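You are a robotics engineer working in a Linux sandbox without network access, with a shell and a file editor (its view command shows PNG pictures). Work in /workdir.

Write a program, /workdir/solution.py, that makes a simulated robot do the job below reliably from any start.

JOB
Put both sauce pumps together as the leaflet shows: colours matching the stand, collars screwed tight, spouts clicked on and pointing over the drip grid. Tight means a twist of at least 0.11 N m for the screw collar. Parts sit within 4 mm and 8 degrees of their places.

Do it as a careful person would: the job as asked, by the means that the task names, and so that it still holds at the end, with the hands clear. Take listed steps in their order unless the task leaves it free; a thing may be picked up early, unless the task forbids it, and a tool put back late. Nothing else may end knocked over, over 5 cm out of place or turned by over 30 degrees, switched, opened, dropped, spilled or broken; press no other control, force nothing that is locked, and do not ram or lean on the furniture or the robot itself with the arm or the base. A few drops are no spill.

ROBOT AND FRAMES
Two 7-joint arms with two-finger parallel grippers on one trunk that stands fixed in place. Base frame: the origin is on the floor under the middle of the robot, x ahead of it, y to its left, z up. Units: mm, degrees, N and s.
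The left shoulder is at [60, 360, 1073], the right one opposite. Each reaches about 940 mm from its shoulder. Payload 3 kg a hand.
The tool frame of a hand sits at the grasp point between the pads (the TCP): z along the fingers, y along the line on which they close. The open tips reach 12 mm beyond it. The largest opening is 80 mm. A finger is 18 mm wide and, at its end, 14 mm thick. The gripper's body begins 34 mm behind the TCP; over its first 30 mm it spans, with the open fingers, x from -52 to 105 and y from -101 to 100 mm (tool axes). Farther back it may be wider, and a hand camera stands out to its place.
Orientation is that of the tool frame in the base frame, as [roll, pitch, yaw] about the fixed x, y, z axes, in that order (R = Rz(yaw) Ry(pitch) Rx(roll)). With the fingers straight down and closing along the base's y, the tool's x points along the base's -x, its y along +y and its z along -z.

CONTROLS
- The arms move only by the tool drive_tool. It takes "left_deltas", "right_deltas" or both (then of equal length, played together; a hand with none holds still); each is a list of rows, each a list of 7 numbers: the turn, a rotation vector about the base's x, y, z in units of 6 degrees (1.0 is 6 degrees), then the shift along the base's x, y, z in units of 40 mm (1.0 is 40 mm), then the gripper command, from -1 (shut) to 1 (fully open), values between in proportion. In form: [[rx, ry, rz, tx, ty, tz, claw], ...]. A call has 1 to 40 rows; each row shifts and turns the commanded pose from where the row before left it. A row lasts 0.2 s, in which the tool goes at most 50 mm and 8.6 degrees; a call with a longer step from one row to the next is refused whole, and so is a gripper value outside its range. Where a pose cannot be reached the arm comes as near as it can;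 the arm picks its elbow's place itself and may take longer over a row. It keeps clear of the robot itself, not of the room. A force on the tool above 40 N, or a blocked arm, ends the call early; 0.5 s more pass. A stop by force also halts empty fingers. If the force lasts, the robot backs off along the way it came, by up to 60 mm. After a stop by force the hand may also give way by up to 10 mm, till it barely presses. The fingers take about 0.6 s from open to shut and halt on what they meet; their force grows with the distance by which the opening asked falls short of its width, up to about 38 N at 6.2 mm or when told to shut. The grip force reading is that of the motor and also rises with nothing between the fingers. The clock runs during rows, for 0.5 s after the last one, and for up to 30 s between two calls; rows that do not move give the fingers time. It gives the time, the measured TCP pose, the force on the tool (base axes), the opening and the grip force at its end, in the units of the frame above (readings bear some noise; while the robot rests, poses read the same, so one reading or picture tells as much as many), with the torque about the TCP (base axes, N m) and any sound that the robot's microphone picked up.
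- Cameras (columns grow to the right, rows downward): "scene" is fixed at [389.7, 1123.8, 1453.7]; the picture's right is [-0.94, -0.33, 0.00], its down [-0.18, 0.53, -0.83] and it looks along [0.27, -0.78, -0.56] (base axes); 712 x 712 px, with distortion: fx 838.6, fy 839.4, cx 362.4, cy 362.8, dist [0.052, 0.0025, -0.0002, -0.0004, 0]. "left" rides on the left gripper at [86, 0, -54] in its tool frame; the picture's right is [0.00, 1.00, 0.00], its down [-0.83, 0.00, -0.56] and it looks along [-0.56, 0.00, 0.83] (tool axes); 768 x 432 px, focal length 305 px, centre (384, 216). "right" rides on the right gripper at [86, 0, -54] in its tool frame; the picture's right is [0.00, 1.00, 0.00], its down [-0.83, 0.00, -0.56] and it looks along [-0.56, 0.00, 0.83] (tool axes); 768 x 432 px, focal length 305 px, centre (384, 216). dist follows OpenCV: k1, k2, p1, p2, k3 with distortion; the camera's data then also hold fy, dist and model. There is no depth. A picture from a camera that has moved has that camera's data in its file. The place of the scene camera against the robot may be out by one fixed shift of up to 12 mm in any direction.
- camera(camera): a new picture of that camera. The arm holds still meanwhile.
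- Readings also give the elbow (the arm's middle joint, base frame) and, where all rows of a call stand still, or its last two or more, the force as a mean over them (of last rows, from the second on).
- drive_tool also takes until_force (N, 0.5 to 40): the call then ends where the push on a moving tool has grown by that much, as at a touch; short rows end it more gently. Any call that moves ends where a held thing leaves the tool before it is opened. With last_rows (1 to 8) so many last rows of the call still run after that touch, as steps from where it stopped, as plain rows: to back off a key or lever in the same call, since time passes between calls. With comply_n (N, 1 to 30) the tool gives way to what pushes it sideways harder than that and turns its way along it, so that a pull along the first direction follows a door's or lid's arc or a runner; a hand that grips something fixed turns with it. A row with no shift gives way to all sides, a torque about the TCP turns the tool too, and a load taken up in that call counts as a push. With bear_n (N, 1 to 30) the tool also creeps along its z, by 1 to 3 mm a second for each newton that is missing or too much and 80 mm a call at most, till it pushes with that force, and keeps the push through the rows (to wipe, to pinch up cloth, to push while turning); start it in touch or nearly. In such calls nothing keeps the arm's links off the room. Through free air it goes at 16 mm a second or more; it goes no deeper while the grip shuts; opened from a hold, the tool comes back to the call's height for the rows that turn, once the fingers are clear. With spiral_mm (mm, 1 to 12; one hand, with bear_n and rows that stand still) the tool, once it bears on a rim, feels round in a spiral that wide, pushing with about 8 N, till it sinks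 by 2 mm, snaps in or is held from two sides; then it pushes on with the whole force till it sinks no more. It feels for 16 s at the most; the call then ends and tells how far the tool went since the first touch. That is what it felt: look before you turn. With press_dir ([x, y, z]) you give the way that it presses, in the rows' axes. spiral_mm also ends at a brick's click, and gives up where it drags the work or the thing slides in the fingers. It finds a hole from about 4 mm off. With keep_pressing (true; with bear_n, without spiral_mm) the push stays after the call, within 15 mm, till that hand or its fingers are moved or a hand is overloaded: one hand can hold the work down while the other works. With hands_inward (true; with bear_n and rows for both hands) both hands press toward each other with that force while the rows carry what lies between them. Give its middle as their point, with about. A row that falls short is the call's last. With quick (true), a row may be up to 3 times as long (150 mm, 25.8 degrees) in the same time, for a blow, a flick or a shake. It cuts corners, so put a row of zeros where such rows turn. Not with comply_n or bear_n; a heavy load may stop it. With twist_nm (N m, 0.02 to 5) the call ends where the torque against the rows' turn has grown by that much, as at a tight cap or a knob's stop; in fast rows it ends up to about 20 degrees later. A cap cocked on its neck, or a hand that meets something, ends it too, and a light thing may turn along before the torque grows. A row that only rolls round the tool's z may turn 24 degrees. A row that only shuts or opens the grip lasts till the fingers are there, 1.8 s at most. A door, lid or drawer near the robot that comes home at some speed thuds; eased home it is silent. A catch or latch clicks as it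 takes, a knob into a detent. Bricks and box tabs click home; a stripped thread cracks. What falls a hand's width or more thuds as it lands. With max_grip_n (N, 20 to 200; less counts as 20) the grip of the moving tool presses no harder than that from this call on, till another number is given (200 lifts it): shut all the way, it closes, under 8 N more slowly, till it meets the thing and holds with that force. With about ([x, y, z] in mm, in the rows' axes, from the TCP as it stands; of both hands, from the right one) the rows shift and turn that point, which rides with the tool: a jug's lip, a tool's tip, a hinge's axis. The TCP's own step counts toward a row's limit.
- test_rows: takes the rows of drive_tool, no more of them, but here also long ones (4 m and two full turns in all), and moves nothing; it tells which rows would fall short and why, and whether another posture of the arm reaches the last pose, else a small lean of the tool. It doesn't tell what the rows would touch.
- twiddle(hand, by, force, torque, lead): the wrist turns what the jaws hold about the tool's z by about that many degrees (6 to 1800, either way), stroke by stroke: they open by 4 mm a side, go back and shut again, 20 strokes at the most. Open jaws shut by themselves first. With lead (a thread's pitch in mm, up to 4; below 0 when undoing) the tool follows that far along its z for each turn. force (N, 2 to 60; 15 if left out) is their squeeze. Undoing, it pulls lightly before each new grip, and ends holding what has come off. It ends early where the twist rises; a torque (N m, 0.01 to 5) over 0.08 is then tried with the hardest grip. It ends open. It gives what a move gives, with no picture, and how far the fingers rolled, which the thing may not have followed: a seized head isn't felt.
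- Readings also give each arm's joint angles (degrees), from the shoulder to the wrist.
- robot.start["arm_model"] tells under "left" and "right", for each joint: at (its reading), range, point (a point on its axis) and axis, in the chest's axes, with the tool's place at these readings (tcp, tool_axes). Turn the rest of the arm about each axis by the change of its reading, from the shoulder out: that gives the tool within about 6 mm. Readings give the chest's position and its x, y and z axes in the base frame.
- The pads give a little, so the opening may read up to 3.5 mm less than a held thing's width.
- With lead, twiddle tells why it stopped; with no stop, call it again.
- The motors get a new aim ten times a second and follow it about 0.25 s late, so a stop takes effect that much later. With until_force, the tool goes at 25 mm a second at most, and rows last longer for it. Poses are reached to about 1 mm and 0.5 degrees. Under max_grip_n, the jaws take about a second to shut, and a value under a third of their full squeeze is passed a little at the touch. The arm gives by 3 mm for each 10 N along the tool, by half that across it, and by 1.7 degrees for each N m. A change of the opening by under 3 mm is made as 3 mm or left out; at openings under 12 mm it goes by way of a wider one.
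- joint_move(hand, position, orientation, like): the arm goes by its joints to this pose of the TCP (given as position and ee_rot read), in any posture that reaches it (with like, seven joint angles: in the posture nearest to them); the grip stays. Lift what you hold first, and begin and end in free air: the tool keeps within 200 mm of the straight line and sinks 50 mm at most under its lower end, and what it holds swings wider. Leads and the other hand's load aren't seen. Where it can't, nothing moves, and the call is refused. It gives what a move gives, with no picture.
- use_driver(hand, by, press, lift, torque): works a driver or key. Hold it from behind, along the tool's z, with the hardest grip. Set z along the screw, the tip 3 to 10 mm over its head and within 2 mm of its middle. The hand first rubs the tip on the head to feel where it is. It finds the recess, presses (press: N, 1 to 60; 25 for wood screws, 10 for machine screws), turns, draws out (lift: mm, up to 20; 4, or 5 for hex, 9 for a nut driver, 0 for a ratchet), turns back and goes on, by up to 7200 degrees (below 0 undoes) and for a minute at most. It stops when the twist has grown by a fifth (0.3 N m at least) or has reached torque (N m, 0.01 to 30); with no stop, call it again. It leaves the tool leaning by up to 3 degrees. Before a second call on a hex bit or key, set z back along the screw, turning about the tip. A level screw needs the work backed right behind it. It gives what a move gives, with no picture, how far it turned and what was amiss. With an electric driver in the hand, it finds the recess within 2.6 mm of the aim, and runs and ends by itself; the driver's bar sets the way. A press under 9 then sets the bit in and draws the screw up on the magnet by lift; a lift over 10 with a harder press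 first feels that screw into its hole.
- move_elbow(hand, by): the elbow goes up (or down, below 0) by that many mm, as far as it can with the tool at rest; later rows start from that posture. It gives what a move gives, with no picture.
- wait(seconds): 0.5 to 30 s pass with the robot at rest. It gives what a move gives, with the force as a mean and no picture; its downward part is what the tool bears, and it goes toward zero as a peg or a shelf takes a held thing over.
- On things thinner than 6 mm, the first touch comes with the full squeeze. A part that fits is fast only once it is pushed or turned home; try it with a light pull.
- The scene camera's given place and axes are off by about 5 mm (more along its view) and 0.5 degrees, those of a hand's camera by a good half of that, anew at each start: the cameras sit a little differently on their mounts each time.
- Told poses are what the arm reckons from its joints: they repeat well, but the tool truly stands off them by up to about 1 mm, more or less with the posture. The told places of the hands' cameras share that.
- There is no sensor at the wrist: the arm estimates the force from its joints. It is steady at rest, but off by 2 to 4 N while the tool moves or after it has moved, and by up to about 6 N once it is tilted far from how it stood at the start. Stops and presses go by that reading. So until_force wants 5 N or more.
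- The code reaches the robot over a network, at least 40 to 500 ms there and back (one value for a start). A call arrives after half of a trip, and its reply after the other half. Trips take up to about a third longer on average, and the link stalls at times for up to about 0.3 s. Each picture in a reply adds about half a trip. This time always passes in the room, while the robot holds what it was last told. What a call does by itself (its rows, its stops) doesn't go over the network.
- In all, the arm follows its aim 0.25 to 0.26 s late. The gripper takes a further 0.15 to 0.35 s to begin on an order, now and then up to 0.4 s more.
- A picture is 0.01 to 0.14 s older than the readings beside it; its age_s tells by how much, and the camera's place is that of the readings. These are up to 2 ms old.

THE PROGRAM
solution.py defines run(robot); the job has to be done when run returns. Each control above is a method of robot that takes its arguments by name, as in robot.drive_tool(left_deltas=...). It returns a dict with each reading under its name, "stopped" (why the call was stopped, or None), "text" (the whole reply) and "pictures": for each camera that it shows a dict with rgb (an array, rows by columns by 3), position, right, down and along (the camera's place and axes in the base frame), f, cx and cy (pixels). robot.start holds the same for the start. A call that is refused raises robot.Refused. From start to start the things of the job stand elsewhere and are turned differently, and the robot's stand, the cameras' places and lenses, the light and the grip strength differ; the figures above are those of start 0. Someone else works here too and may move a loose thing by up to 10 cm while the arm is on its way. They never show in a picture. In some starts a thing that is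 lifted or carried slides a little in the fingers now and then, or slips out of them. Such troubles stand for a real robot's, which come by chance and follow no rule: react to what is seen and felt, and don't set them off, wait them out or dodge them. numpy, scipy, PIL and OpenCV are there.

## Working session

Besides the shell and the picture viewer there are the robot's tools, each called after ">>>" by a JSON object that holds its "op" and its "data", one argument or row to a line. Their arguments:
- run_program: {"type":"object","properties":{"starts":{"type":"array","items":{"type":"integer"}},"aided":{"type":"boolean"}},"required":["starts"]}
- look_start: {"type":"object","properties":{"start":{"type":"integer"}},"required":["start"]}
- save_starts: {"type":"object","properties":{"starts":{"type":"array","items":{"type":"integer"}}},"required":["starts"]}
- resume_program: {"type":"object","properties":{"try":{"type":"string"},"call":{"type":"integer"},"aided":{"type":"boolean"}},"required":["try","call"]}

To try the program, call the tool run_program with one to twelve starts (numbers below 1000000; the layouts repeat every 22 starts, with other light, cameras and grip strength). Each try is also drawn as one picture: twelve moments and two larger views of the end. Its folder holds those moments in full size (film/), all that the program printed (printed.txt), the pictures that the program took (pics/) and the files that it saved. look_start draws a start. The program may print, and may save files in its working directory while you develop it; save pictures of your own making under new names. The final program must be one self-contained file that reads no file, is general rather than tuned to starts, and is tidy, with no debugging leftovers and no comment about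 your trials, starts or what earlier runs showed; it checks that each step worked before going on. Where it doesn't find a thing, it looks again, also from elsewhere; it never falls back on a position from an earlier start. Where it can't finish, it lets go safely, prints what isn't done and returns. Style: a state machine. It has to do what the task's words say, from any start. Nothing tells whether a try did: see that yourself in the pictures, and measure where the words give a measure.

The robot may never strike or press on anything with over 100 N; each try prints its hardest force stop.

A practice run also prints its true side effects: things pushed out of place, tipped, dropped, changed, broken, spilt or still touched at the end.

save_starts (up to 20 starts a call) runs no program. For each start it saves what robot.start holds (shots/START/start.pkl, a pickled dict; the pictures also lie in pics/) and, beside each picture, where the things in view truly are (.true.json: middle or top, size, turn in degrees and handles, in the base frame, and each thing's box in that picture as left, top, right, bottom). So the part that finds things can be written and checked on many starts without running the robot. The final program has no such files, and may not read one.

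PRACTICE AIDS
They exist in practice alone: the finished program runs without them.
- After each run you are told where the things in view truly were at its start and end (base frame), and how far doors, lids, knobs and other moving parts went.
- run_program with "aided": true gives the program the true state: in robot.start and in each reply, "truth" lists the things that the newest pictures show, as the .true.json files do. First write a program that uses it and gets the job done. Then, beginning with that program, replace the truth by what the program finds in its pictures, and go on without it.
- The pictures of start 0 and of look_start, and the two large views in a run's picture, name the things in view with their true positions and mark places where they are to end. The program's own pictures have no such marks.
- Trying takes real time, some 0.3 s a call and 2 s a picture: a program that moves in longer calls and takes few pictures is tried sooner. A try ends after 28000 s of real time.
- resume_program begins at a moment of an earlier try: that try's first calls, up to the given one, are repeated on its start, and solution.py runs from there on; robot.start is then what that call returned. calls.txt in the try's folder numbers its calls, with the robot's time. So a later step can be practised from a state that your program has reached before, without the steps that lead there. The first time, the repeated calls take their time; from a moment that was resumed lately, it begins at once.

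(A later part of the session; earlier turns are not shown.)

>>> {"op": "run_program", "data": {
  "starts": [104,105,106,107,108,109,110,111,112,113,114,115],
  "aided": true
}}

```text
start 104: the program ran to its end; ended at 58 s after 43 calls; force stops 0; side effects: none; picture: runs/017_start104/film.png
truly, at the start (base frame, mm): pump stand middle [750.0, 224.0, 765.0], turned 49.0 degrees; sesame oil jar middle [934.0, 593.0, 792.0], turned 67.0 degrees; pump barrel middle [827.0, 388.0, 767.0], turned -3.0 degrees; valve ball middle [651.0, 567.0, 755.0], turned 127.0 degrees; pump spring middle [571.0, 573.0, 748.0], turned 89.0 degrees; pump plunger middle [708.0, 387.0, 779.0], turned 7.0 degrees; soy sauce jar middle [838.0, -166.0, 793.0], turned -62.0 degrees; pump barrel middle [808.0, 43.0, 764.0], turned 95.0 degrees; valve ball middle [737.0, 45.0, 755.0], turned -178.0 degrees; pump spring middle [579.0, 12.0, 757.0], turned -126.0 degrees; pump plunger middle [657.0, -234.0, 779.0], turned 114.0 degrees; screw collar middle [684.0, 508.0, 757.0], turned -144.0 degrees; sesame oil spout middle [794.0, 679.0, 752.0], turned 106.0 degrees; screw collar middle [708.0, -64.0, 757.0], turned -83.0 degrees; soy sauce spout middle [612.0, -80.0, 759.0], turned 65.0 degrees; pump rack middle [758.0, -95.0, 782.0], turned -90.0 degrees
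truly, at the end (base frame, mm): pump stand middle [750.0, 224.0, 765.0], turned 49.0 degrees; sesame oil jar middle [934.0, 593.0, 792.0], turned 67.0 degrees; pump barrel middle [827.0, 388.0, 767.0], turned -3.0 degrees; valve ball middle [651.0, 567.0, 755.0], turned 127.0 degrees; pump spring middle [571.0, 573.0, 748.0], turned 89.0 degrees; pump plunger middle [708.0, 387.0, 779.0], turned 7.0 degrees; soy sauce jar middle [838.0, -166.0, 793.0], turned -62.0 degrees; pump barrel middle [808.0, 43.0, 764.0], turned 95.0 degrees; valve ball middle [737.0, 45.0, 755.0], turned -178.0 degrees; pump spring middle [579.0, 12.0, 757.0], turned -126.0 degrees; pump plunger middle [657.0, -234.0, 779.0], turned 114.0 degrees; screw collar middle [684.0, 508.0, 757.0], turned -144.0 degrees; sesame oil spout middle [794.0, 679.0, 752.0], turned 106.0 degrees; screw collar middle [708.0, -64.0, 757.0], turned -83.0 degrees; soy sauce spout middle [612.0, -80.0, 759.0], turned 65.0 degrees; pump rack middle [758.0, 515.0, 782.0], turned -90.0 degrees

start 105: the program ran to its end; ended at 63 s after 43 calls; force stops 0; side effects: none; picture: runs/017_start105/film.png
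truly, at the start (base frame, mm): pump stand middle [744.0, 154.0, 765.0], turned -52.0 degrees; sesame oil jar middle [952.0, 552.0, 790.0], turned 126.0 degrees; pump barrel middle [825.0, 445.0, 767.0], turned 71.0 degrees; valve ball middle [590.0, 394.0, 755.0], turned -151.0 degrees; pump spring middle [664.0, 316.0, 765.0], turned -172.0 degrees; pump plunger middle [715.0, 444.0, 779.0], turned -16.0 degrees; soy sauce jar middle [834.0, -214.0, 793.0], turned -75.0 degrees; pump barrel middle [844.0, -117.0, 804.0], turned -38.0 degrees; valve ball middle [798.0, 47.0, 747.0], turned 110.0 degrees; pump spring middle [772.0, -68.0, 765.0], turned 110.0 degrees; pump plunger middle [593.0, 48.0, 747.0], turned 7.0 degrees; screw collar middle [662.0, 528.0, 757.0], turned 45.0 degrees; sesame oil spout middle [747.0, 579.0, 759.0], turned 53.0 degrees; screw collar middle [695.0, -111.0, 757.0], turned 75.0 degrees; soy sauce spout middle [606.0, -248.0, 765.0], turned 90.0 degrees; pump rack middle [758.0, -145.0, 782.0], turned -90.0 degrees
truly, at the end (base frame, mm): pump stand middle [744.0, 154.0, 765.0], turned -52.0 degrees; sesame oil jar middle [952.0, 552.0, 790.0], turned 126.0 degrees; pump barrel middle [825.0, 445.0, 767.0], turned 71.0 degrees; valve ball middle [590.0, 394.0, 755.0], turned -151.0 degrees; pump spring middle [664.0, 316.0, 765.0], turned -172.0 degrees; pump plunger middle [715.0, 444.0, 779.0], turned -16.0 degrees; soy sauce jar middle [834.0, -214.0, 793.0], turned -75.0 degrees; pump barrel middle [844.0, -117.0, 804.0], turned -38.0 degrees; valve ball middle [798.0, 47.0, 747.0], turned 110.0 degrees; pump spring middle [772.0, -68.0, 765.0], turned 110.0 degrees; pump plunger middle [593.0, 48.0, 747.0], turned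 7.0 degrees; screw collar middle [662.0, 528.0, 757.0], turned 45.0 degrees; sesame oil spout middle [747.0, 579.0, 759.0], turned 53.0 degrees; screw collar middle [695.0, -111.0, 757.0], turned 75.0 degrees; soy sauce spout middle [606.0, -248.0, 765.0], turned 90.0 degrees; pump rack middle [754.0, 451.0, 782.0], turned -93.0 degrees

start 106: the program ran to its end; ended at 74 s after 43 calls; force stops 0; side effects: none; picture: runs/017_start106/film.png
truly, at the start (base frame, mm): pump stand middle [792.0, 158.0, 765.0], turned -177.0 degrees; sesame oil jar middle [961.0, 306.0, 790.0], turned 99.0 degrees; pump barrel middle [819.0, 376.0, 767.0], turned -72.0 degrees; valve ball middle [781.0, 507.0, 755.0], turned 160.0 degrees; pump spring middle [579.0, 480.0, 757.0], turned 18.0 degrees; pump plunger middle [745.0, 418.0, 779.0], turned -119.0 degrees; soy sauce jar middle [840.0, -178.0, 793.0], turned -29.0 degrees; pump barrel middle [806.0, -18.0, 766.0], turned 11.0 degrees; valve ball middle [597.0, -47.0, 755.0], turned 95.0 degrees; pump spring middle [664.0, -99.0, 765.0], turned 111.0 degrees; pump plunger middle [732.0, -299.0, 779.0], turned -47.0 degrees; screw collar middle [637.0, 467.0, 757.0], turned 19.0 degrees; sesame oil spout middle [749.0, 632.0, 753.0], turned 157.0 degrees; screw collar middle [694.0, -36.0, 757.0], turned 69.0 degrees; soy sauce spout middle [640.0, -219.0, 759.0], turned 109.0 degrees; pump rack middle [759.0, -168.0, 782.0], turned -82.0 degrees
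truly, at the end (base frame, mm): pump stand middle [792.0, 158.0, 765.0], turned -177.0 degrees; sesame oil jar middle [961.0, 306.0, 790.0], turned 99.0 degrees; pump barrel middle [819.0, 376.0, 767.0], turned -72.0 degrees; valve ball middle [781.0, 507.0, 755.0], turned 160.0 degrees; pump spring middle [579.0, 480.0, 757.0], turned 18.0 degrees; pump plunger middle [745.0, 418.0, 779.0], turned -119.0 degrees; soy sauce jar middle [840.0, -178.0, 793.0], turned -29.0 degrees; pump barrel middle [806.0, -18.0, 766.0], turned 11.0 degrees; valve ball middle [597.0, -47.0, 755.0], turned 95.0 degrees; pump spring middle [664.0, -99.0, 765.0], turned 111.0 degrees; pump plunger middle [732.0, -299.0, 779.0], turned -47.0 degrees; screw collar middle [637.0, 467.0, 757.0], turned 19.0 degrees; sesame oil spout middle [749.0, 632.0, 753.0], turned 157.0 degrees; screw collar middle [694.0, -36.0, 757.0], turned 69.0 degrees; soy sauce spout middle [640.0, -219.0, 759.0], turned 109.0 degrees; pump rack middle [768.0, 459.0, 782.0], turned -89.0 degrees

start 107: the program ran to its end; ended at 57 s after 43 calls; force stops 0; side effects: none; picture: runs/017_start107/film.png
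truly, at the start (base frame, mm): pump stand middle [705.0, 218.0, 765.0], turned 115.0 degrees; sesame oil jar middle [842.0, 543.0, 793.0], turned 38.0 degrees; pump barrel middle [834.0, 686.0, 793.0], turned 33.0 degrees; valve ball middle [761.0, 647.0, 755.0], turned 35.0 degrees; pump spring middle [768.0, 476.0, 765.0], turned 21.0 degrees; pump plunger middle [612.0, 437.0, 779.0], turned -46.0 degrees; soy sauce jar middle [834.0, -273.0, 790.0], turned 56.0 degrees; pump barrel middle [817.0, -19.0, 767.0], turned -130.0 degrees; valve ball middle [610.0, -45.0, 755.0], turned 109.0 degrees; pump spring middle [645.0, 72.0, 748.0], turned -3.0 degrees; pump plunger middle [625.0, -135.0, 779.0], turned 5.0 degrees; screw collar middle [671.0, 476.0, 757.0], turned -88.0 degrees; sesame oil spout middle [674.0, 661.0, 759.0], turned 135.0 degrees; screw collar middle [680.0, -90.0, 757.0], turned -144.0 degrees; soy sauce spout middle [673.0, -231.0, 759.0], turned 5.0 degrees; pump rack middle [752.0, -96.0, 782.0], turned -91.0 degrees
truly, at the end (base frame, mm): pump stand middle [705.0, 218.0, 765.0], turned 115.0 degrees; sesame oil jar middle [842.0, 543.0, 793.0], turned 38.0 degrees; pump barrel middle [834.0, 686.0, 793.0], turned 33.0 degrees; valve ball middle [761.0, 647.0, 755.0], turned 35.0 degrees; pump spring middle [768.0, 476.0, 765.0], turned 21.0 degrees; pump plunger middle [612.0, 437.0, 779.0], turned -46.0 degrees; soy sauce jar middle [834.0, -273.0, 790.0], turned 56.0 degrees; pump barrel middle [817.0, -19.0, 767.0], turned -130.0 degrees; valve ball middle [610.0, -45.0, 755.0], turned 109.0 degrees; pump spring middle [645.0, 72.0, 748.0], turned -3.0 degrees; pump plunger middle [625.0, -135.0, 779.0], turned 5.0 degrees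; screw collar middle [671.0, 476.0, 757.0], turned -88.0 degrees; sesame oil spout middle [674.0, 661.0, 759.0], turned 135.0 degrees; screw collar middle [680.0, -90.0, 757.0], turned -144.0 degrees; soy sauce spout middle [673.0, -231.0, 759.0], turned 5.0 degrees; pump rack middle [768.0, 517.0, 782.0], turned -91.0 degrees

start 108: the program ran to its end; ended at 60 s after 43 calls; force stops 0; side effects: none; picture: runs/017_start108/film.png
truly, at the start (base frame, mm): pump stand middle [763.0, 206.0, 765.0], turned 14.0 degrees; sesame oil jar middle [917.0, 615.0, 793.0], turned -106.0 degrees; pump barrel middle [833.0, 372.0, 793.0], turned -83.0 degrees; valve ball middle [672.0, 673.0, 755.0], turned 147.0 degrees; pump spring middle [604.0, 516.0, 765.0], turned 71.0 degrees; pump plunger middle [670.0, 422.0, 779.0], turned -42.0 degrees; soy sauce jar middle [814.0, -168.0, 793.0], turned 145.0 degrees; pump barrel middle [886.0, 5.0, 766.0], turned 132.0 degrees; valve ball middle [645.0, -67.0, 755.0], turned -62.0 degrees; pump spring middle [597.0, -227.0, 765.0], turned -71.0 degrees; pump plunger middle [773.0, -74.0, 779.0], turned 137.0 degrees; screw collar middle [600.0, 394.0, 755.0], turned 161.0 degrees; sesame oil spout middle [786.0, 502.0, 759.0], turned 147.0 degrees; screw collar middle [662.0, -16.0, 757.0], turned -139.0 degrees; soy sauce spout middle [693.0, -232.0, 759.0], turned 83.0 degrees; pump rack middle [742.0, -109.0, 782.0], turned -87.0 degrees
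truly, at the end (base frame, mm): pump stand middle [763.0, 206.0, 765.0], turned 14.0 degrees; sesame oil jar middle [917.0, 615.0, 793.0], turned -106.0 degrees; pump barrel middle [833.0, 372.0, 793.0], turned -83.0 degrees; valve ball middle [672.0, 673.0, 755.0], turned 147.0 degrees; pump spring middle [604.0, 516.0, 765.0], turned 71.0 degrees; pump plunger middle [670.0, 422.0, 779.0], turned -42.0 degrees; soy sauce jar middle [814.0, -168.0, 793.0], turned 145.0 degrees; pump barrel middle [886.0, 5.0, 766.0], turned 132.0 degrees; valve ball middle [645.0, -67.0, 755.0], turned -62.0 degrees; pump spring middle [597.0, -227.0, 765.0], turned -71.0 degrees; pump plunger middle [773.0, -74.0, 779.0], turned 137.0 degrees; screw collar middle [600.0, 394.0, 755.0], turned 161.0 degrees; sesame oil spout middle [786.0, 502.0, 759.0], turned 147.0 degrees; screw collar middle [662.0, -16.0, 757.0], turned -139.0 degrees; soy sauce spout middle [693.0, -232.0, 759.0], turned 83.0 degrees; pump rack middle [769.0, 529.0, 782.0], turned -95.0 degrees

start 109: the program ran to its end; ended at 71 s after 43 calls; force stops 0; side effects: none; picture: runs/017_start109/film.png
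truly, at the start (base frame, mm): pump stand middle [812.0, 205.0, 765.0], turned 95.0 degrees; sesame oil jar middle [811.0, 511.0, 793.0], turned -59.0 degrees; pump barrel middle [931.0, 384.0, 793.0], turned -175.0 degrees; valve ball middle [721.0, 562.0, 755.0], turned -49.0 degrees; pump spring middle [716.0, 637.0, 765.0], turned 55.0 degrees; pump plunger middle [695.0, 511.0, 779.0], turned 85.0 degrees; soy sauce jar middle [911.0, -274.0, 789.0], turned 166.0 degrees; pump barrel middle [866.0, -75.0, 770.0], turned -29.0 degrees; valve ball middle [702.0, 35.0, 755.0], turned -57.0 degrees; pump spring middle [656.0, -237.0, 765.0], turned 175.0 degrees; pump plunger middle [691.0, -211.0, 779.0], turned 98.0 degrees; screw collar middle [599.0, 451.0, 757.0], turned 25.0 degrees; sesame oil spout middle [690.0, 382.0, 759.0], turned -10.0 degrees; screw collar middle [641.0, -26.0, 757.0], turned 30.0 degrees; soy sauce spout middle [695.0, -93.0, 759.0], turned -93.0 degrees; pump rack middle [750.0, 510.0, 782.0], turned -88.0 degrees
truly, at the end (base frame, mm): pump stand middle [812.0, 205.0, 765.0], turned 95.0 degrees; sesame oil jar middle [811.0, 511.0, 793.0], turned -59.0 degrees; pump barrel middle [931.0, 384.0, 793.0], turned -175.0 degrees; valve ball middle [721.0, 562.0, 755.0], turned -49.0 degrees; pump spring middle [716.0, 637.0, 765.0], turned 55.0 degrees; pump plunger middle [695.0, 511.0, 779.0], turned 85.0 degrees; soy sauce jar middle [911.0, -274.0, 789.0], turned 166.0 degrees; pump barrel middle [866.0, -75.0, 770.0], turned -29.0 degrees; valve ball middle [702.0, 35.0, 755.0], turned -57.0 degrees; pump spring middle [656.0, -237.0, 765.0], turned 175.0 degrees; pump plunger middle [691.0, -211.0, 779.0], turned 98.0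 degrees; screw collar middle [599.0, 451.0, 757.0], turned 25.0 degrees; sesame oil spout middle [690.0, 382.0, 759.0], turned -10.0 degrees; screw collar middle [641.0, -26.0, 757.0], turned 30.0 degrees; soy sauce spout middle [695.0, -93.0, 759.0], turned -93.0 degrees; sauce pumps leaflet middle [1113.0, 158.0, 873.0], turned -89.0 degrees

start 110: the program ran to its end; ended at 59 s after 43 calls; force stops 0; side effects: none; picture: runs/017_start110/film.png
truly, at the start (base frame, mm): pump stand middle [677.0, 211.0, 765.0], turned 101.0 degrees; sesame oil jar middle [821.0, 635.0, 793.0], turned 16.0 degrees; pump barrel middle [946.0, 378.0, 793.0], turned -170.0 degrees; valve ball middle [736.0, 669.0, 755.0], turned -139.0 degrees; pump spring middle [613.0, 457.0, 765.0], turned -151.0 degrees; pump plunger middle [691.0, 356.0, 771.0], turned 12.0 degrees; soy sauce jar middle [805.0, -214.0, 793.0], turned 118.0 degrees; pump barrel middle [834.0, 16.0, 767.0], turned -149.0 degrees; valve ball middle [686.0, -29.0, 755.0], turned -99.0 degrees; pump spring middle [693.0, -74.0, 765.0], turned -87.0 degrees; pump plunger middle [715.0, -145.0, 779.0], turned -141.0 degrees; screw collar middle [669.0, 421.0, 757.0], turned 70.0 degrees; sesame oil spout middle [725.0, 564.0, 759.0], turned -44.0 degrees; screw collar middle [690.0, 34.0, 757.0], turned -37.0 degrees; soy sauce spout middle [673.0, -241.0, 759.0], turned 4.0 degrees; pump rack middle [751.0, -85.0, 782.0], turned -95.0 degrees
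truly, at the end (base frame, mm): pump stand middle [677.0, 211.0, 765.0], turned 101.0 degrees; sesame oil jar middle [821.0, 635.0, 793.0], turned 16.0 degrees; pump spring middle [613.0, 457.0, 765.0], turned -151.0 degrees; pump plunger middle [691.0, 356.0, 771.0], turned 12.0 degrees; soy sauce jar middle [805.0, -214.0, 793.0], turned 118.0 degrees; pump barrel middle [834.0, 16.0, 767.0], turned -149.0 degrees; valve ball middle [686.0, -29.0, 755.0], turned -99.0 degrees; pump spring middle [693.0, -74.0, 765.0], turned -87.0 degrees; pump plunger middle [715.0, -145.0, 779.0], turned -141.0 degrees; screw collar middle [669.0, 421.0, 757.0], turned 70.0 degrees; sesame oil spout middle [725.0, 564.0, 759.0], turned -44.0 degrees; screw collar middle [690.0, 34.0, 757.0], turned -37.0 degrees; soy sauce spout middle [673.0, -241.0, 759.0], turned 4.0 degrees; sauce pumps leaflet middle [1120.0, 167.0, 873.0], turned -84.0 degrees; pump rack middle [764.0, 530.0, 782.0], turned -91.0 degrees; pump rack middle [751.0, -85.0, 782.0], turned -95.0 degrees

start 111: the program ran to its end; ended at 64 s after 43 calls; force stops 0; side effects: none; picture: runs/017_start111/film.png
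truly, at the start (base frame, mm): pump stand middle [716.0, 214.0, 765.0], turned -90.0 degrees; sesame oil jar middle [900.0, 660.0, 793.0], turned 94.0 degrees; pump barrel middle [863.0, 377.0, 793.0], turned 128.0 degrees; valve ball middle [666.0, 671.0, 755.0], turned -73.0 degrees; pump spring middle [794.0, 415.0, 765.0], turned -51.0 degrees; pump plunger middle [731.0, 576.0, 779.0], turned 178.0 degrees; soy sauce jar middle [842.0, -123.0, 793.0], turned -34.0 degrees; pump barrel middle [944.0, -195.0, 793.0], turned -23.0 degrees; valve ball middle [725.0, -92.0, 755.0], turned 27.0 degrees; pump spring middle [782.0, -209.0, 765.0], turned 114.0 degrees; pump plunger middle [775.0, -136.0, 779.0], turned 180.0 degrees; screw collar middle [653.0, 546.0, 757.0], turned 177.0 degrees; sesame oil spout middle [718.0, 384.0, 756.0], turned -112.0 degrees; screw collar middle [611.0, -31.0, 757.0], turned 54.0 degrees; soy sauce spout middle [764.0, -40.0, 759.0], turned 80.0 degrees; pump rack middle [780.0, 531.0, 782.0], turned -92.0 degrees
truly, at the end (base frame, mm): pump stand middle [716.0, 214.0, 765.0], turned -90.0 degrees; sesame oil jar middle [900.0, 660.0, 793.0], turned 94.0 degrees; pump barrel middle [863.0, 377.0, 793.0], turned 128.0 degrees; valve ball middle [666.0, 671.0, 755.0], turned -73.0 degrees; pump spring middle [794.0, 415.0, 765.0], turned -51.0 degrees; pump plunger middle [731.0, 576.0, 779.0], turned 178.0 degrees; soy sauce jar middle [842.0, -123.0, 793.0], turned -34.0 degrees; pump barrel middle [944.0, -195.0, 793.0], turned -23.0 degrees; valve ball middle [725.0, -92.0, 755.0], turned 27.0 degrees; pump spring middle [782.0, -209.0, 765.0], turned 114.0 degrees; pump plunger middle [775.0, -136.0, 779.0], turned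 180.0 degrees; screw collar middle [653.0, 546.0, 757.0], turned 177.0 degrees; sesame oil spout middle [718.0, 384.0, 756.0], turned -112.0 degrees; screw collar middle [611.0, -31.0, 757.0], turned 54.0 degrees; soy sauce spout middle [764.0, -40.0, 759.0], turned 80.0 degrees; sauce pumps leaflet middle [1107.0, 189.0, 873.0], turned -80.0 degrees

start 112: the program ran to its end; ended at 75 s after 43 calls; force stops 0; side effects: none; picture: runs/017_start112/film.png
truly, at the start (base frame, mm): pump stand middle [685.0, 230.0, 765.0], turned 104.0 degrees; sesame oil jar middle [906.0, 657.0, 793.0], turned -145.0 degrees; pump barrel middle [896.0, 360.0, 793.0], turned -104.0 degrees; valve ball middle [790.0, 444.0, 755.0], turned -21.0 degrees; pump spring middle [699.0, 493.0, 765.0], turned -11.0 degrees; pump plunger middle [725.0, 404.0, 779.0], turned 149.0 degrees; soy sauce jar middle [847.0, -235.0, 793.0], turned 28.0 degrees; pump barrel middle [847.0, 49.0, 766.0], turned -22.0 degrees; valve ball middle [771.0, -54.0, 755.0], turned 73.0 degrees; pump spring middle [776.0, -143.0, 765.0], turned 132.0 degrees; pump plunger middle [725.0, -25.0, 779.0], turned 127.0 degrees; screw collar middle [629.0, 449.0, 757.0], turned -46.0 degrees; sesame oil spout middle [829.0, 515.0, 759.0], turned 36.0 degrees; screw collar middle [669.0, 3.0, 757.0], turned 147.0 degrees; soy sauce spout middle [642.0, -231.0, 753.0], turned -164.0 degrees; pump rack middle [752.0, -103.0, 782.0], turned -93.0 degrees
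truly, at the end (base frame, mm): pump stand middle [685.0, 230.0, 765.0], turned 104.0 degrees; sesame oil jar middle [906.0, 657.0, 793.0], turned -145.0 degrees; pump barrel middle [896.0, 360.0, 793.0], turned -104.0 degrees; valve ball middle [790.0, 444.0, 755.0], turned -21.0 degrees; pump spring middle [699.0, 493.0, 765.0], turned -11.0 degrees; pump plunger middle [725.0, 404.0, 779.0], turned 149.0 degrees; soy sauce jar middle [847.0, -235.0, 793.0], turned 28.0 degrees; pump barrel middle [847.0, 49.0, 766.0], turned -22.0 degrees; valve ball middle [771.0, -54.0, 755.0], turned 73.0 degrees; pump spring middle [776.0, -143.0, 765.0], turned 132.0 degrees; pump plunger middle [725.0, -25.0, 779.0], turned 127.0 degrees; screw collar middle [629.0, 449.0, 757.0], turned -46.0 degrees; sesame oil spout middle [829.0, 515.0, 759.0], turned 36.0 degrees; screw collar middle [669.0, 3.0, 757.0], turned 147.0 degrees; soy sauce spout middle [642.0, -231.0, 753.0], turned -164.0 degrees; pump rack middle [764.0, 530.0, 782.0], turned -96.0 degrees

start 113: the program ran to its end; ended at 74 s after 43 calls; force stops 0; side effects: none; picture: runs/017_start113/film.png
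truly, at the start (base frame, mm): pump stand middle [760.0, 269.0, 765.0], turned 170.0 degrees; sesame oil jar middle [847.0, 660.0, 793.0], turned -122.0 degrees; pump barrel middle [822.0, 419.0, 767.0], turned -2.0 degrees; valve ball middle [707.0, 459.0, 755.0], turned 74.0 degrees; pump spring middle [584.0, 437.0, 757.0], turned 11.0 degrees; pump plunger middle [677.0, 406.0, 779.0], turned 81.0 degrees; soy sauce jar middle [920.0, -168.0, 792.0], turned 41.0 degrees; pump barrel middle [826.0, 98.0, 767.0], turned 164.0 degrees; valve ball middle [596.0, -52.0, 755.0], turned -180.0 degrees; pump spring middle [756.0, 28.0, 765.0], turned -116.0 degrees; pump plunger middle [761.0, 111.0, 779.0], turned 109.0 degrees; screw collar middle [615.0, 592.0, 757.0], turned -51.0 degrees; sesame oil spout middle [679.0, 561.0, 759.0], turned 163.0 degrees; screw collar middle [649.0, 26.0, 757.0], turned 74.0 degrees; soy sauce spout middle [684.0, -159.0, 759.0], turned -107.0 degrees; pump rack middle [750.0, -28.0, 782.0], turned -93.0 degrees
truly, at the end (base frame, mm): pump stand middle [760.0, 269.0, 765.0], turned 170.0 degrees; sesame oil jar middle [847.0, 660.0, 793.0], turned -122.0 degrees; pump barrel middle [822.0, 419.0, 767.0], turned -2.0 degrees; valve ball middle [707.0, 459.0, 755.0], turned 74.0 degrees; pump spring middle [584.0, 437.0, 757.0], turned 11.0 degrees; pump plunger middle [677.0, 406.0, 779.0], turned 81.0 degrees; soy sauce jar middle [920.0, -168.0, 792.0], turned 41.0 degrees; pump barrel middle [826.0, 98.0, 767.0], turned 164.0 degrees; valve ball middle [596.0, -52.0, 755.0], turned -180.0 degrees; pump spring middle [756.0, 28.0, 765.0], turned -116.0 degrees; pump plunger middle [761.0, 111.0, 779.0], turned 109.0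 degrees; screw collar middle [615.0, 592.0, 757.0], turned -51.0 degrees; sesame oil spout middle [679.0, 561.0, 759.0], turned 163.0 degrees; screw collar middle [649.0, 26.0, 757.0], turned 74.0 degrees; soy sauce spout middle [684.0, -159.0, 759.0], turned -107.0 degrees; pump rack middle [750.0, -28.0, 782.0], turned -93.0 degrees

start 114: the program ran to its end; ended at 74 s after 43 calls; force stops 0; side effects: none; picture: runs/017_start114/film.png
truly, at the start (base frame, mm): pump stand middle [715.0, 203.0, 765.0], turned 179.0 degrees; sesame oil jar middle [821.0, 557.0, 793.0], turned 147.0 degrees; pump barrel middle [849.0, 376.0, 766.0], turned -170.0 degrees; valve ball middle [607.0, 613.0, 755.0], turned -37.0 degrees; pump spring middle [692.0, 687.0, 748.0], turned -178.0 degrees; pump plunger middle [608.0, 504.0, 779.0], turned 127.0 degrees; soy sauce jar middle [919.0, -270.0, 789.0], turned 127.0 degrees; pump barrel middle [818.0, -39.0, 767.0], turned -105.0 degrees; valve ball middle [653.0, -177.0, 755.0], turned -172.0 degrees; pump spring middle [629.0, 10.0, 765.0], turned 23.0 degrees; pump plunger middle [712.0, -51.0, 779.0], turned 36.0 degrees; screw collar middle [708.0, 531.0, 757.0], turned 121.0 degrees; sesame oil spout middle [641.0, 369.0, 756.0], turned -116.0 degrees; screw collar middle [783.0, -139.0, 757.0], turned 103.0 degrees; soy sauce spout middle [713.0, 32.0, 753.0], turned -54.0 degrees; pump rack middle [771.0, -108.0, 782.0], turned -81.0 degrees
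truly, at the end (base frame, mm): pump stand middle [715.0, 203.0, 765.0], turned 179.0 degrees; sesame oil jar middle [821.0, 557.0, 793.0], turned 147.0 degrees; pump barrel middle [849.0, 376.0, 766.0], turned -170.0 degrees; valve ball middle [607.0, 613.0, 755.0], turned -37.0 degrees; pump spring middle [692.0, 687.0, 748.0], turned -178.0 degrees; pump plunger middle [608.0, 504.0, 779.0], turned 127.0 degrees; soy sauce jar middle [919.0, -270.0, 789.0], turned 127.0 degrees; pump barrel middle [818.0, -39.0, 767.0], turned -105.0 degrees; valve ball middle [653.0, -177.0, 755.0], turned -172.0 degrees; pump spring middle [629.0, 10.0, 765.0], turned 23.0 degrees; pump plunger middle [712.0, -51.0, 779.0], turned 36.0 degrees; screw collar middle [708.0, 531.0, 757.0], turned 121.0 degrees; sesame oil spout middle [641.0, 369.0, 756.0], turned -116.0 degrees; screw collar middle [783.0, -139.0, 757.0], turned 103.0 degrees; soy sauce spout middle [713.0, 32.0, 753.0], turned -54.0 degrees; sauce pumps leaflet middle [1128.0, 238.0, 873.0], turned -84.0 degrees

start 115: the program ran to its end; ended at 68 s after 43 calls; force stops 0; side effects: none; picture: runs/017_start115/film.png
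truly, at the start (base frame, mm): pump stand middle [749.0, 163.0, 765.0], turned 146.0 degrees; sesame oil jar middle [952.0, 540.0, 789.0], turned 166.0 degrees; pump barrel middle [809.0, 337.0, 767.0], turned -6.0 degrees; valve ball middle [621.0, 540.0, 755.0], turned 149.0 degrees; pump spring middle [748.0, 419.0, 765.0], turned 107.0 degrees; pump plunger middle [786.0, 440.0, 779.0], turned -85.0 degrees; soy sauce jar middle [857.0, -329.0, 789.0], turned -64.0 degrees; pump barrel middle [812.0, -33.0, 767.0], turned 17.0 degrees; valve ball middle [771.0, -110.0, 755.0], turned 160.0 degrees; pump spring middle [602.0, -134.0, 765.0], turned 180.0 degrees; pump plunger middle [736.0, 33.0, 747.0], turned 5.0 degrees; screw collar middle [635.0, 358.0, 757.0], turned 45.0 degrees; sesame oil spout middle [638.0, 603.0, 759.0], turned -96.0 degrees; screw collar middle [592.0, -17.0, 754.0], turned -165.0 degrees; soy sauce spout middle [696.0, -183.0, 759.0], turned 37.0 degrees; pump rack middle [752.0, -159.0, 782.0], turned -84.0 degrees
truly, at the end (base frame, mm): pump stand middle [749.0, 163.0, 765.0], turned 146.0 degrees; sesame oil jar middle [952.0, 540.0, 789.0], turned 166.0 degrees; pump barrel middle [809.0, 337.0, 767.0], turned -6.0 degrees; valve ball middle [621.0, 540.0, 755.0], turned 149.0 degrees; pump spring middle [748.0, 419.0, 765.0], turned 107.0 degrees; pump plunger middle [786.0, 440.0, 779.0], turned -85.0 degrees; soy sauce jar middle [857.0, -329.0, 789.0], turned -64.0 degrees; pump barrel middle [812.0, -33.0, 767.0], turned 17.0 degrees; valve ball middle [771.0, -110.0, 755.0], turned 160.0 degrees; pump spring middle [602.0, -134.0, 765.0], turned 180.0 degrees; pump plunger middle [736.0, 33.0, 747.0], turned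 5.0 degrees; screw collar middle [635.0, 358.0, 757.0], turned 45.0 degrees; sesame oil spout middle [638.0, 603.0, 759.0], turned -96.0 degrees; screw collar middle [592.0, -17.0, 754.0], turned -165.0 degrees; soy sauce spout middle [696.0, -183.0, 759.0], turned 37.0 degrees; pump rack middle [753.0, 458.0, 782.0], turned -91.0 degrees
```

```bash
cd /workdir; ls -la --time-style=full-iso runs/017*/survey.pkl | awk '{print $7,$9}'
```

```text
21:46:48.614192003 runs/017_start104/survey.pkl
21:46:53.018192214 runs/017_start105/survey.pkl
21:47:28.618193915 runs/017_start106/survey.pkl
21:47:40.294194474 runs/017_start107/survey.pkl
21:47:19.702193489 runs/017_start108/survey.pkl
21:47:49.334194906 runs/017_start109/survey.pkl
21:47:18.398193427 runs/017_start110/survey.pkl
21:47:22.122193605 runs/017_start111/survey.pkl
21:47:04.374192756 runs/017_start112/survey.pkl
21:47:50.474194960 runs/017_start113/survey.pkl
21:47:52.846195074 runs/017_start114/survey.pkl
21:46:58.386192470 runs/017_start115/survey.pkl
```

>>> {"op": "run_program", "data": {
  "starts": [116,117,118,119,120,121],
  "aided": true
}}

```text
start 116: the program ran to its end; ended at 78 s after 43 calls; force stops 0; side effects: none; picture: runs/018_start116/film.png
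truly, at the start (base frame, mm): pump stand middle [787.0, 174.0, 765.0], turned 87.0 degrees; sesame oil jar middle [907.0, 595.0, 793.0], turned -11.0 degrees; pump barrel middle [833.0, 413.0, 774.0], turned -64.0 degrees; valve ball middle [637.0, 365.0, 755.0], turned 154.0 degrees; pump spring middle [616.0, 480.0, 765.0], turned 109.0 degrees; pump plunger middle [618.0, 305.0, 771.0], turned 55.0 degrees; soy sauce jar middle [884.0, -311.0, 790.0], turned 140.0 degrees; pump barrel middle [864.0, -17.0, 767.0], turned 5.0 degrees; valve ball middle [634.0, 4.0, 755.0], turned -82.0 degrees; pump spring middle [739.0, -252.0, 765.0], turned -27.0 degrees; pump plunger middle [605.0, -174.0, 779.0], turned -79.0 degrees; screw collar middle [759.0, 331.0, 755.0], turned 178.0 degrees; sesame oil spout middle [714.0, 591.0, 759.0], turned -18.0 degrees; screw collar middle [719.0, -65.0, 757.0], turned -3.0 degrees; soy sauce spout middle [690.0, 15.0, 759.0], turned -143.0 degrees; pump rack middle [751.0, -136.0, 782.0], turned -90.0 degrees
truly, at the end (base frame, mm): pump stand middle [787.0, 174.0, 765.0], turned 87.0 degrees; pump barrel middle [833.0, 413.0, 774.0], turned -64.0 degrees; valve ball middle [637.0, 365.0, 755.0], turned 154.0 degrees; pump spring middle [616.0, 480.0, 765.0], turned 109.0 degrees; pump plunger middle [618.0, 305.0, 771.0], turned 55.0 degrees; soy sauce jar middle [884.0, -311.0, 790.0], turned 140.0 degrees; pump barrel middle [864.0, -17.0, 767.0], turned 5.0 degrees; valve ball middle [634.0, 4.0, 755.0], turned -82.0 degrees; pump spring middle [739.0, -252.0, 765.0], turned -27.0 degrees; pump plunger middle [605.0, -174.0, 779.0], turned -79.0 degrees; screw collar middle [759.0, 331.0, 755.0], turned 178.0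 degrees; sesame oil spout middle [714.0, 591.0, 759.0], turned -18.0 degrees; screw collar middle [719.0, -65.0, 757.0], turned -3.0 degrees; soy sauce spout middle [690.0, 15.0, 759.0], turned -143.0 degrees; pump rack middle [767.0, 485.0, 782.0], turned -88.0 degrees; sauce pumps leaflet middle [1118.0, 204.0, 873.0], turned -78.0 degrees

start 117: the program ran to its end; ended at 78 s after 43 calls; force stops 0; side effects: none; picture: runs/018_start117/film.png
truly, at the start (base frame, mm): pump stand middle [737.0, 153.0, 765.0], turned 176.0 degrees; sesame oil jar middle [840.0, 337.0, 790.0], turned -66.0 degrees; pump barrel middle [847.0, 558.0, 767.0], turned -60.0 degrees; valve ball middle [589.0, 477.0, 755.0], turned 42.0 degrees; pump spring middle [754.0, 550.0, 765.0], turned 161.0 degrees; pump plunger middle [625.0, 462.0, 779.0], turned -23.0 degrees; soy sauce jar middle [819.0, -269.0, 789.0], turned -83.0 degrees; pump barrel middle [839.0, -129.0, 767.0], turned 66.0 degrees; valve ball middle [712.0, -115.0, 755.0], turned -72.0 degrees; pump spring middle [740.0, 36.0, 765.0], turned -137.0 degrees; pump plunger middle [696.0, 36.0, 779.0], turned 170.0 degrees; screw collar middle [615.0, 358.0, 755.0], turned -122.0 degrees; sesame oil spout middle [713.0, 478.0, 759.0], turned -173.0 degrees; screw collar middle [589.0, 49.0, 754.0], turned 7.0 degrees; soy sauce spout middle [660.0, -89.0, 759.0], turned -1.0 degrees; pump rack middle [758.0, -95.0, 782.0], turned -90.0 degrees
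truly, at the end (base frame, mm): pump stand middle [737.0, 153.0, 765.0], turned 176.0 degrees; sesame oil jar middle [840.0, 337.0, 790.0], turned -66.0 degrees; pump barrel middle [847.0, 558.0, 767.0], turned -60.0 degrees; valve ball middle [589.0, 477.0, 755.0], turned 42.0 degrees; pump spring middle [754.0, 550.0, 765.0], turned 161.0 degrees; pump plunger middle [625.0, 462.0, 779.0], turned -23.0 degrees; soy sauce jar middle [819.0, -269.0, 789.0], turned -83.0 degrees; pump barrel middle [839.0, -129.0, 767.0], turned 66.0 degrees; valve ball middle [712.0, -115.0, 755.0], turned -72.0 degrees; pump spring middle [740.0, 36.0, 765.0], turned -137.0 degrees; pump plunger middle [696.0, 36.0, 779.0], turned 170.0 degrees; screw collar middle [615.0, 358.0, 755.0], turned -122.0 degrees; sesame oil spout middle [713.0, 478.0, 759.0], turned -173.0 degrees; screw collar middle [589.0, 49.0, 754.0], turned 7.0 degrees; soy sauce spout middle [660.0, -89.0, 759.0], turned -1.0 degrees; pump rack middle [733.0, 510.0, 782.0], turned -91.0 degrees

start 118: the program ran to its end; ended at 70 s after 43 calls; force stops 0; side effects: none; picture: runs/018_start118/film.png
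truly, at the start (base frame, mm): pump stand middle [735.0, 157.0, 765.0], turned -165.0 degrees; sesame oil jar middle [819.0, 461.0, 793.0], turned -35.0 degrees; pump barrel middle [911.0, 295.0, 793.0], turned 1.0 degrees; valve ball middle [586.0, 481.0, 747.0], turned 134.0 degrees; pump spring middle [651.0, 443.0, 765.0], turned -108.0 degrees; pump plunger middle [707.0, 554.0, 779.0], turned 99.0 degrees; soy sauce jar middle [853.0, -326.0, 790.0], turned -127.0 degrees; pump barrel middle [793.0, -19.0, 766.0], turned -29.0 degrees; valve ball middle [679.0, -290.0, 755.0], turned 148.0 degrees; pump spring middle [774.0, -125.0, 765.0], turned 115.0 degrees; pump plunger middle [589.0, -202.0, 779.0], turned -76.0 degrees; screw collar middle [588.0, 381.0, 756.0], turned -109.0 degrees; sesame oil spout middle [632.0, 319.0, 759.0], turned 77.0 degrees; screw collar middle [627.0, -80.0, 757.0], turned 80.0 degrees; soy sauce spout middle [702.0, -5.0, 756.0], turned 50.0 degrees; pump rack middle [755.0, -151.0, 782.0], turned -93.0 degrees
truly, at the end (base frame, mm): pump stand middle [735.0, 157.0, 765.0], turned -165.0 degrees; sesame oil jar middle [819.0, 461.0, 793.0], turned -35.0 degrees; pump barrel middle [911.0, 295.0, 793.0], turned 1.0 degrees; valve ball middle [586.0, 481.0, 747.0], turned 134.0 degrees; pump spring middle [651.0, 443.0, 765.0], turned -108.0 degrees; pump plunger middle [707.0, 554.0, 779.0], turned 99.0 degrees; soy sauce jar middle [853.0, -326.0, 790.0], turned -127.0 degrees; pump barrel middle [793.0, -19.0, 766.0], turned -29.0 degrees; valve ball middle [679.0, -290.0, 755.0], turned 148.0 degrees; pump spring middle [774.0, -125.0, 765.0], turned 115.0 degrees; pump plunger middle [589.0, -202.0, 779.0],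 turned -76.0 degrees; screw collar middle [588.0, 381.0, 756.0], turned -109.0 degrees; sesame oil spout middle [632.0, 319.0, 759.0], turned 77.0 degrees; screw collar middle [627.0, -80.0, 757.0], turned 80.0 degrees; soy sauce spout middle [702.0, -5.0, 756.0], turned 50.0 degrees; pump rack middle [758.0, 465.0, 782.0], turned -90.0 degrees

start 119: the program ran to its end; ended at 59 s after 43 calls; force stops 0; side effects: none; picture: runs/018_start119/film.png
truly, at the start (base frame, mm): pump stand middle [726.0, 208.0, 765.0], turned 173.0 degrees; sesame oil jar middle [842.0, 599.0, 793.0], turned 99.0 degrees; pump barrel middle [812.0, 408.0, 793.0], turned 5.0 degrees; valve ball middle [754.0, 456.0, 755.0], turned -15.0 degrees; pump spring middle [609.0, 538.0, 765.0], turned 103.0 degrees; pump plunger middle [578.0, 627.0, 747.0], turned -106.0 degrees; soy sauce jar middle [922.0, -237.0, 793.0], turned -53.0 degrees; pump barrel middle [874.0, -100.0, 767.0], turned -28.0 degrees; valve ball middle [626.0, 27.0, 755.0], turned 108.0 degrees; pump spring middle [646.0, -81.0, 765.0], turned 158.0 degrees; pump plunger middle [747.0, -179.0, 779.0], turned 6.0 degrees; screw collar middle [658.0, 491.0, 757.0], turned -10.0 degrees; sesame oil spout middle [711.0, 580.0, 759.0], turned -108.0 degrees; screw collar middle [785.0, -255.0, 755.0], turned -55.0 degrees; soy sauce spout middle [697.0, -12.0, 759.0], turned -157.0 degrees; pump rack middle [787.0, -101.0, 782.0], turned -90.0 degrees
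truly, at the end (base frame, mm): pump stand middle [726.0, 208.0, 765.0], turned 173.0 degrees; sesame oil jar middle [842.0, 599.0, 793.0], turned 99.0 degrees; pump barrel middle [812.0, 408.0, 793.0], turned 5.0 degrees; valve ball middle [754.0, 456.0, 755.0], turned -15.0 degrees; pump spring middle [609.0, 538.0, 765.0], turned 103.0 degrees; pump plunger middle [578.0, 627.0, 747.0], turned -106.0 degrees; soy sauce jar middle [922.0, -237.0, 793.0], turned -53.0 degrees; pump barrel middle [874.0, -100.0, 767.0], turned -28.0 degrees; valve ball middle [626.0, 27.0, 755.0], turned 108.0 degrees; pump spring middle [646.0, -81.0, 765.0], turned 158.0 degrees; pump plunger middle [747.0, -179.0, 779.0], turned 6.0 degrees; screw collar middle [658.0, 491.0, 757.0], turned -10.0 degrees; sesame oil spout middle [711.0, 580.0, 759.0], turned -108.0 degrees; screw collar middle [785.0, -255.0, 755.0], turned -55.0 degrees; soy sauce spout middle [697.0, -12.0, 759.0], turned -157.0 degrees; sauce pumps leaflet middle [1138.0, 229.0, 873.0], turned -80.0 degrees

start 120: the program ran to its end; ended at 84 s after 43 calls; force stops 0; side effects: none; picture: runs/018_start120/film.png
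truly, at the start (base frame, mm): pump stand middle [760.0, 217.0, 765.0], turned -7.0 degrees; sesame oil jar middle [890.0, 385.0, 793.0], turned -14.0 degrees; pump barrel middle [807.0, 664.0, 766.0], turned -146.0 degrees; valve ball middle [737.0, 304.0, 747.0], turned -111.0 degrees; pump spring middle [669.0, 463.0, 765.0], turned -38.0 degrees; pump plunger middle [780.0, 510.0, 779.0], turned -136.0 degrees; soy sauce jar middle [885.0, -190.0, 793.0], turned -88.0 degrees; pump barrel middle [899.0, -269.0, 793.0], turned -82.0 degrees; valve ball middle [705.0, 45.0, 747.0], turned -155.0 degrees; pump spring middle [741.0, -241.0, 765.0], turned 33.0 degrees; pump plunger middle [677.0, -253.0, 779.0], turned 65.0 degrees; screw collar middle [610.0, 422.0, 757.0], turned -110.0 degrees; sesame oil spout middle [688.0, 575.0, 759.0], turned 6.0 degrees; screw collar middle [624.0, -122.0, 757.0], turned -12.0 degrees; soy sauce spout middle [636.0, 59.0, 754.0], turned -153.0 degrees; pump rack middle [745.0, 528.0, 782.0], turned -90.0 degrees
truly, at the end (base frame, mm): pump stand middle [760.0, 217.0, 765.0], turned -7.0 degrees; sesame oil jar middle [890.0, 385.0, 793.0], turned -14.0 degrees; pump barrel middle [807.0, 664.0, 766.0], turned -146.0 degrees; valve ball middle [737.0, 304.0, 747.0], turned -111.0 degrees; pump spring middle [669.0, 463.0, 765.0], turned -38.0 degrees; pump plunger middle [780.0, 510.0, 779.0], turned -136.0 degrees; soy sauce jar middle [885.0, -190.0, 793.0], turned -88.0 degrees; pump barrel middle [899.0, -269.0, 793.0], turned -82.0 degrees; valve ball middle [705.0, 45.0, 747.0], turned -155.0 degrees; pump spring middle [741.0, -241.0, 765.0], turned 33.0 degrees; pump plunger middle [677.0, -253.0, 779.0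], turned 65.0 degrees; screw collar middle [610.0, 422.0, 757.0], turned -110.0 degrees; sesame oil spout middle [688.0, 575.0, 759.0], turned 6.0 degrees; screw collar middle [624.0, -122.0, 757.0], turned -12.0 degrees; soy sauce spout middle [636.0, 59.0, 754.0], turned -153.0 degrees; sauce pumps leaflet middle [1126.0, 242.0, 873.0], turned -102.0 degrees

start 121: the program ran to its end; ended at 61 s after 43 calls; force stops 0; side effects: none; picture: runs/018_start121/film.png
truly, at the start (base frame, mm): pump stand middle [753.0, 199.0, 765.0], turned -162.0 degrees; sesame oil jar middle [855.0, 674.0, 793.0], turned 44.0 degrees; pump barrel middle [881.0, 377.0, 793.0], turned 121.0 degrees; valve ball middle [754.0, 336.0, 747.0], turned 51.0 degrees; pump spring middle [632.0, 507.0, 765.0], turned -15.0 degrees; pump plunger middle [622.0, 462.0, 779.0], turned -169.0 degrees; soy sauce jar middle [826.0, -95.0, 793.0], turned 125.0 degrees; pump barrel middle [818.0, -268.0, 793.0], turned -16.0 degrees; valve ball middle [624.0, 33.0, 755.0], turned -41.0 degrees; pump spring middle [770.0, -15.0, 765.0], turned -26.0 degrees; pump plunger middle [746.0, 92.0, 747.0], turned -69.0 degrees; screw collar middle [719.0, 563.0, 757.0], turned 95.0 degrees; sesame oil spout middle [599.0, 610.0, 753.0], turned 68.0 degrees; screw collar middle [624.0, -39.0, 757.0], turned 81.0 degrees; soy sauce spout middle [687.0, -217.0, 759.0], turned 74.0 degrees
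truly, at the end (base frame, mm): pump stand middle [753.0, 199.0, 765.0], turned -162.0 degrees; sesame oil jar middle [855.0, 674.0, 793.0], turned 44.0 degrees; pump barrel middle [881.0, 377.0, 793.0], turned 121.0 degrees; valve ball middle [754.0, 336.0, 747.0], turned 51.0 degrees; pump spring middle [632.0, 507.0, 765.0], turned -15.0 degrees; pump plunger middle [622.0, 462.0, 779.0], turned -169.0 degrees; soy sauce jar middle [826.0, -95.0, 793.0], turned 125.0 degrees; pump barrel middle [818.0, -268.0, 793.0], turned -16.0 degrees; valve ball middle [624.0, 33.0, 755.0], turned -41.0 degrees; pump spring middle [770.0, -15.0, 765.0], turned -26.0 degrees; pump plunger middle [746.0, 92.0, 747.0], turned -69.0 degrees; screw collar middle [719.0, 563.0, 757.0], turned 95.0 degrees; sesame oil spout middle [599.0, 610.0, 753.0], turned 68.0 degrees; screw collar middle [624.0, -39.0, 757.0], turned 81.0 degrees; soy sauce spout middle [687.0, -217.0, 759.0], turned 74.0 degrees; sauce pumps leaflet middle [1146.0, 217.0, 873.0], turned -74.0 degrees
```

```bash
cd /workdir
cat > tmp/sv.py <<'EOF'
import pickle,glob,numpy as np
def load(s): return pickle.load(open(glob.glob(f'/workdir/runs/01[678]_start{s}/survey.pkl')[0],'rb'))
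def truths(S):
    out=[]
    for v in S:
        for t in v['truth'] or []:
            if not any(o['name']==t['name'] and np.abs(np.subtract(o['centre'],t['centre'])).max()<5 for o in out): out.append(t)
    return out
EOF
python3 - <<'EOF'
import sys; sys.path.insert(0,'tmp')
from sv import *
import cv2
S=load(105)
ims=[cv2.resize(v['pic']['rgb'],None,fx=.5,fy=.5,interpolation=cv2.INTER_AREA) for v in S]
ims+= [np.zeros_like(ims[0])]*(24-len(ims))
cv2.imwrite('tmp/m.png',np.vstack([np.hstack(ims[i:i+4]) for i in range(0,24,4)])[...,::-1])
EOF
```

```text
(no output)
```

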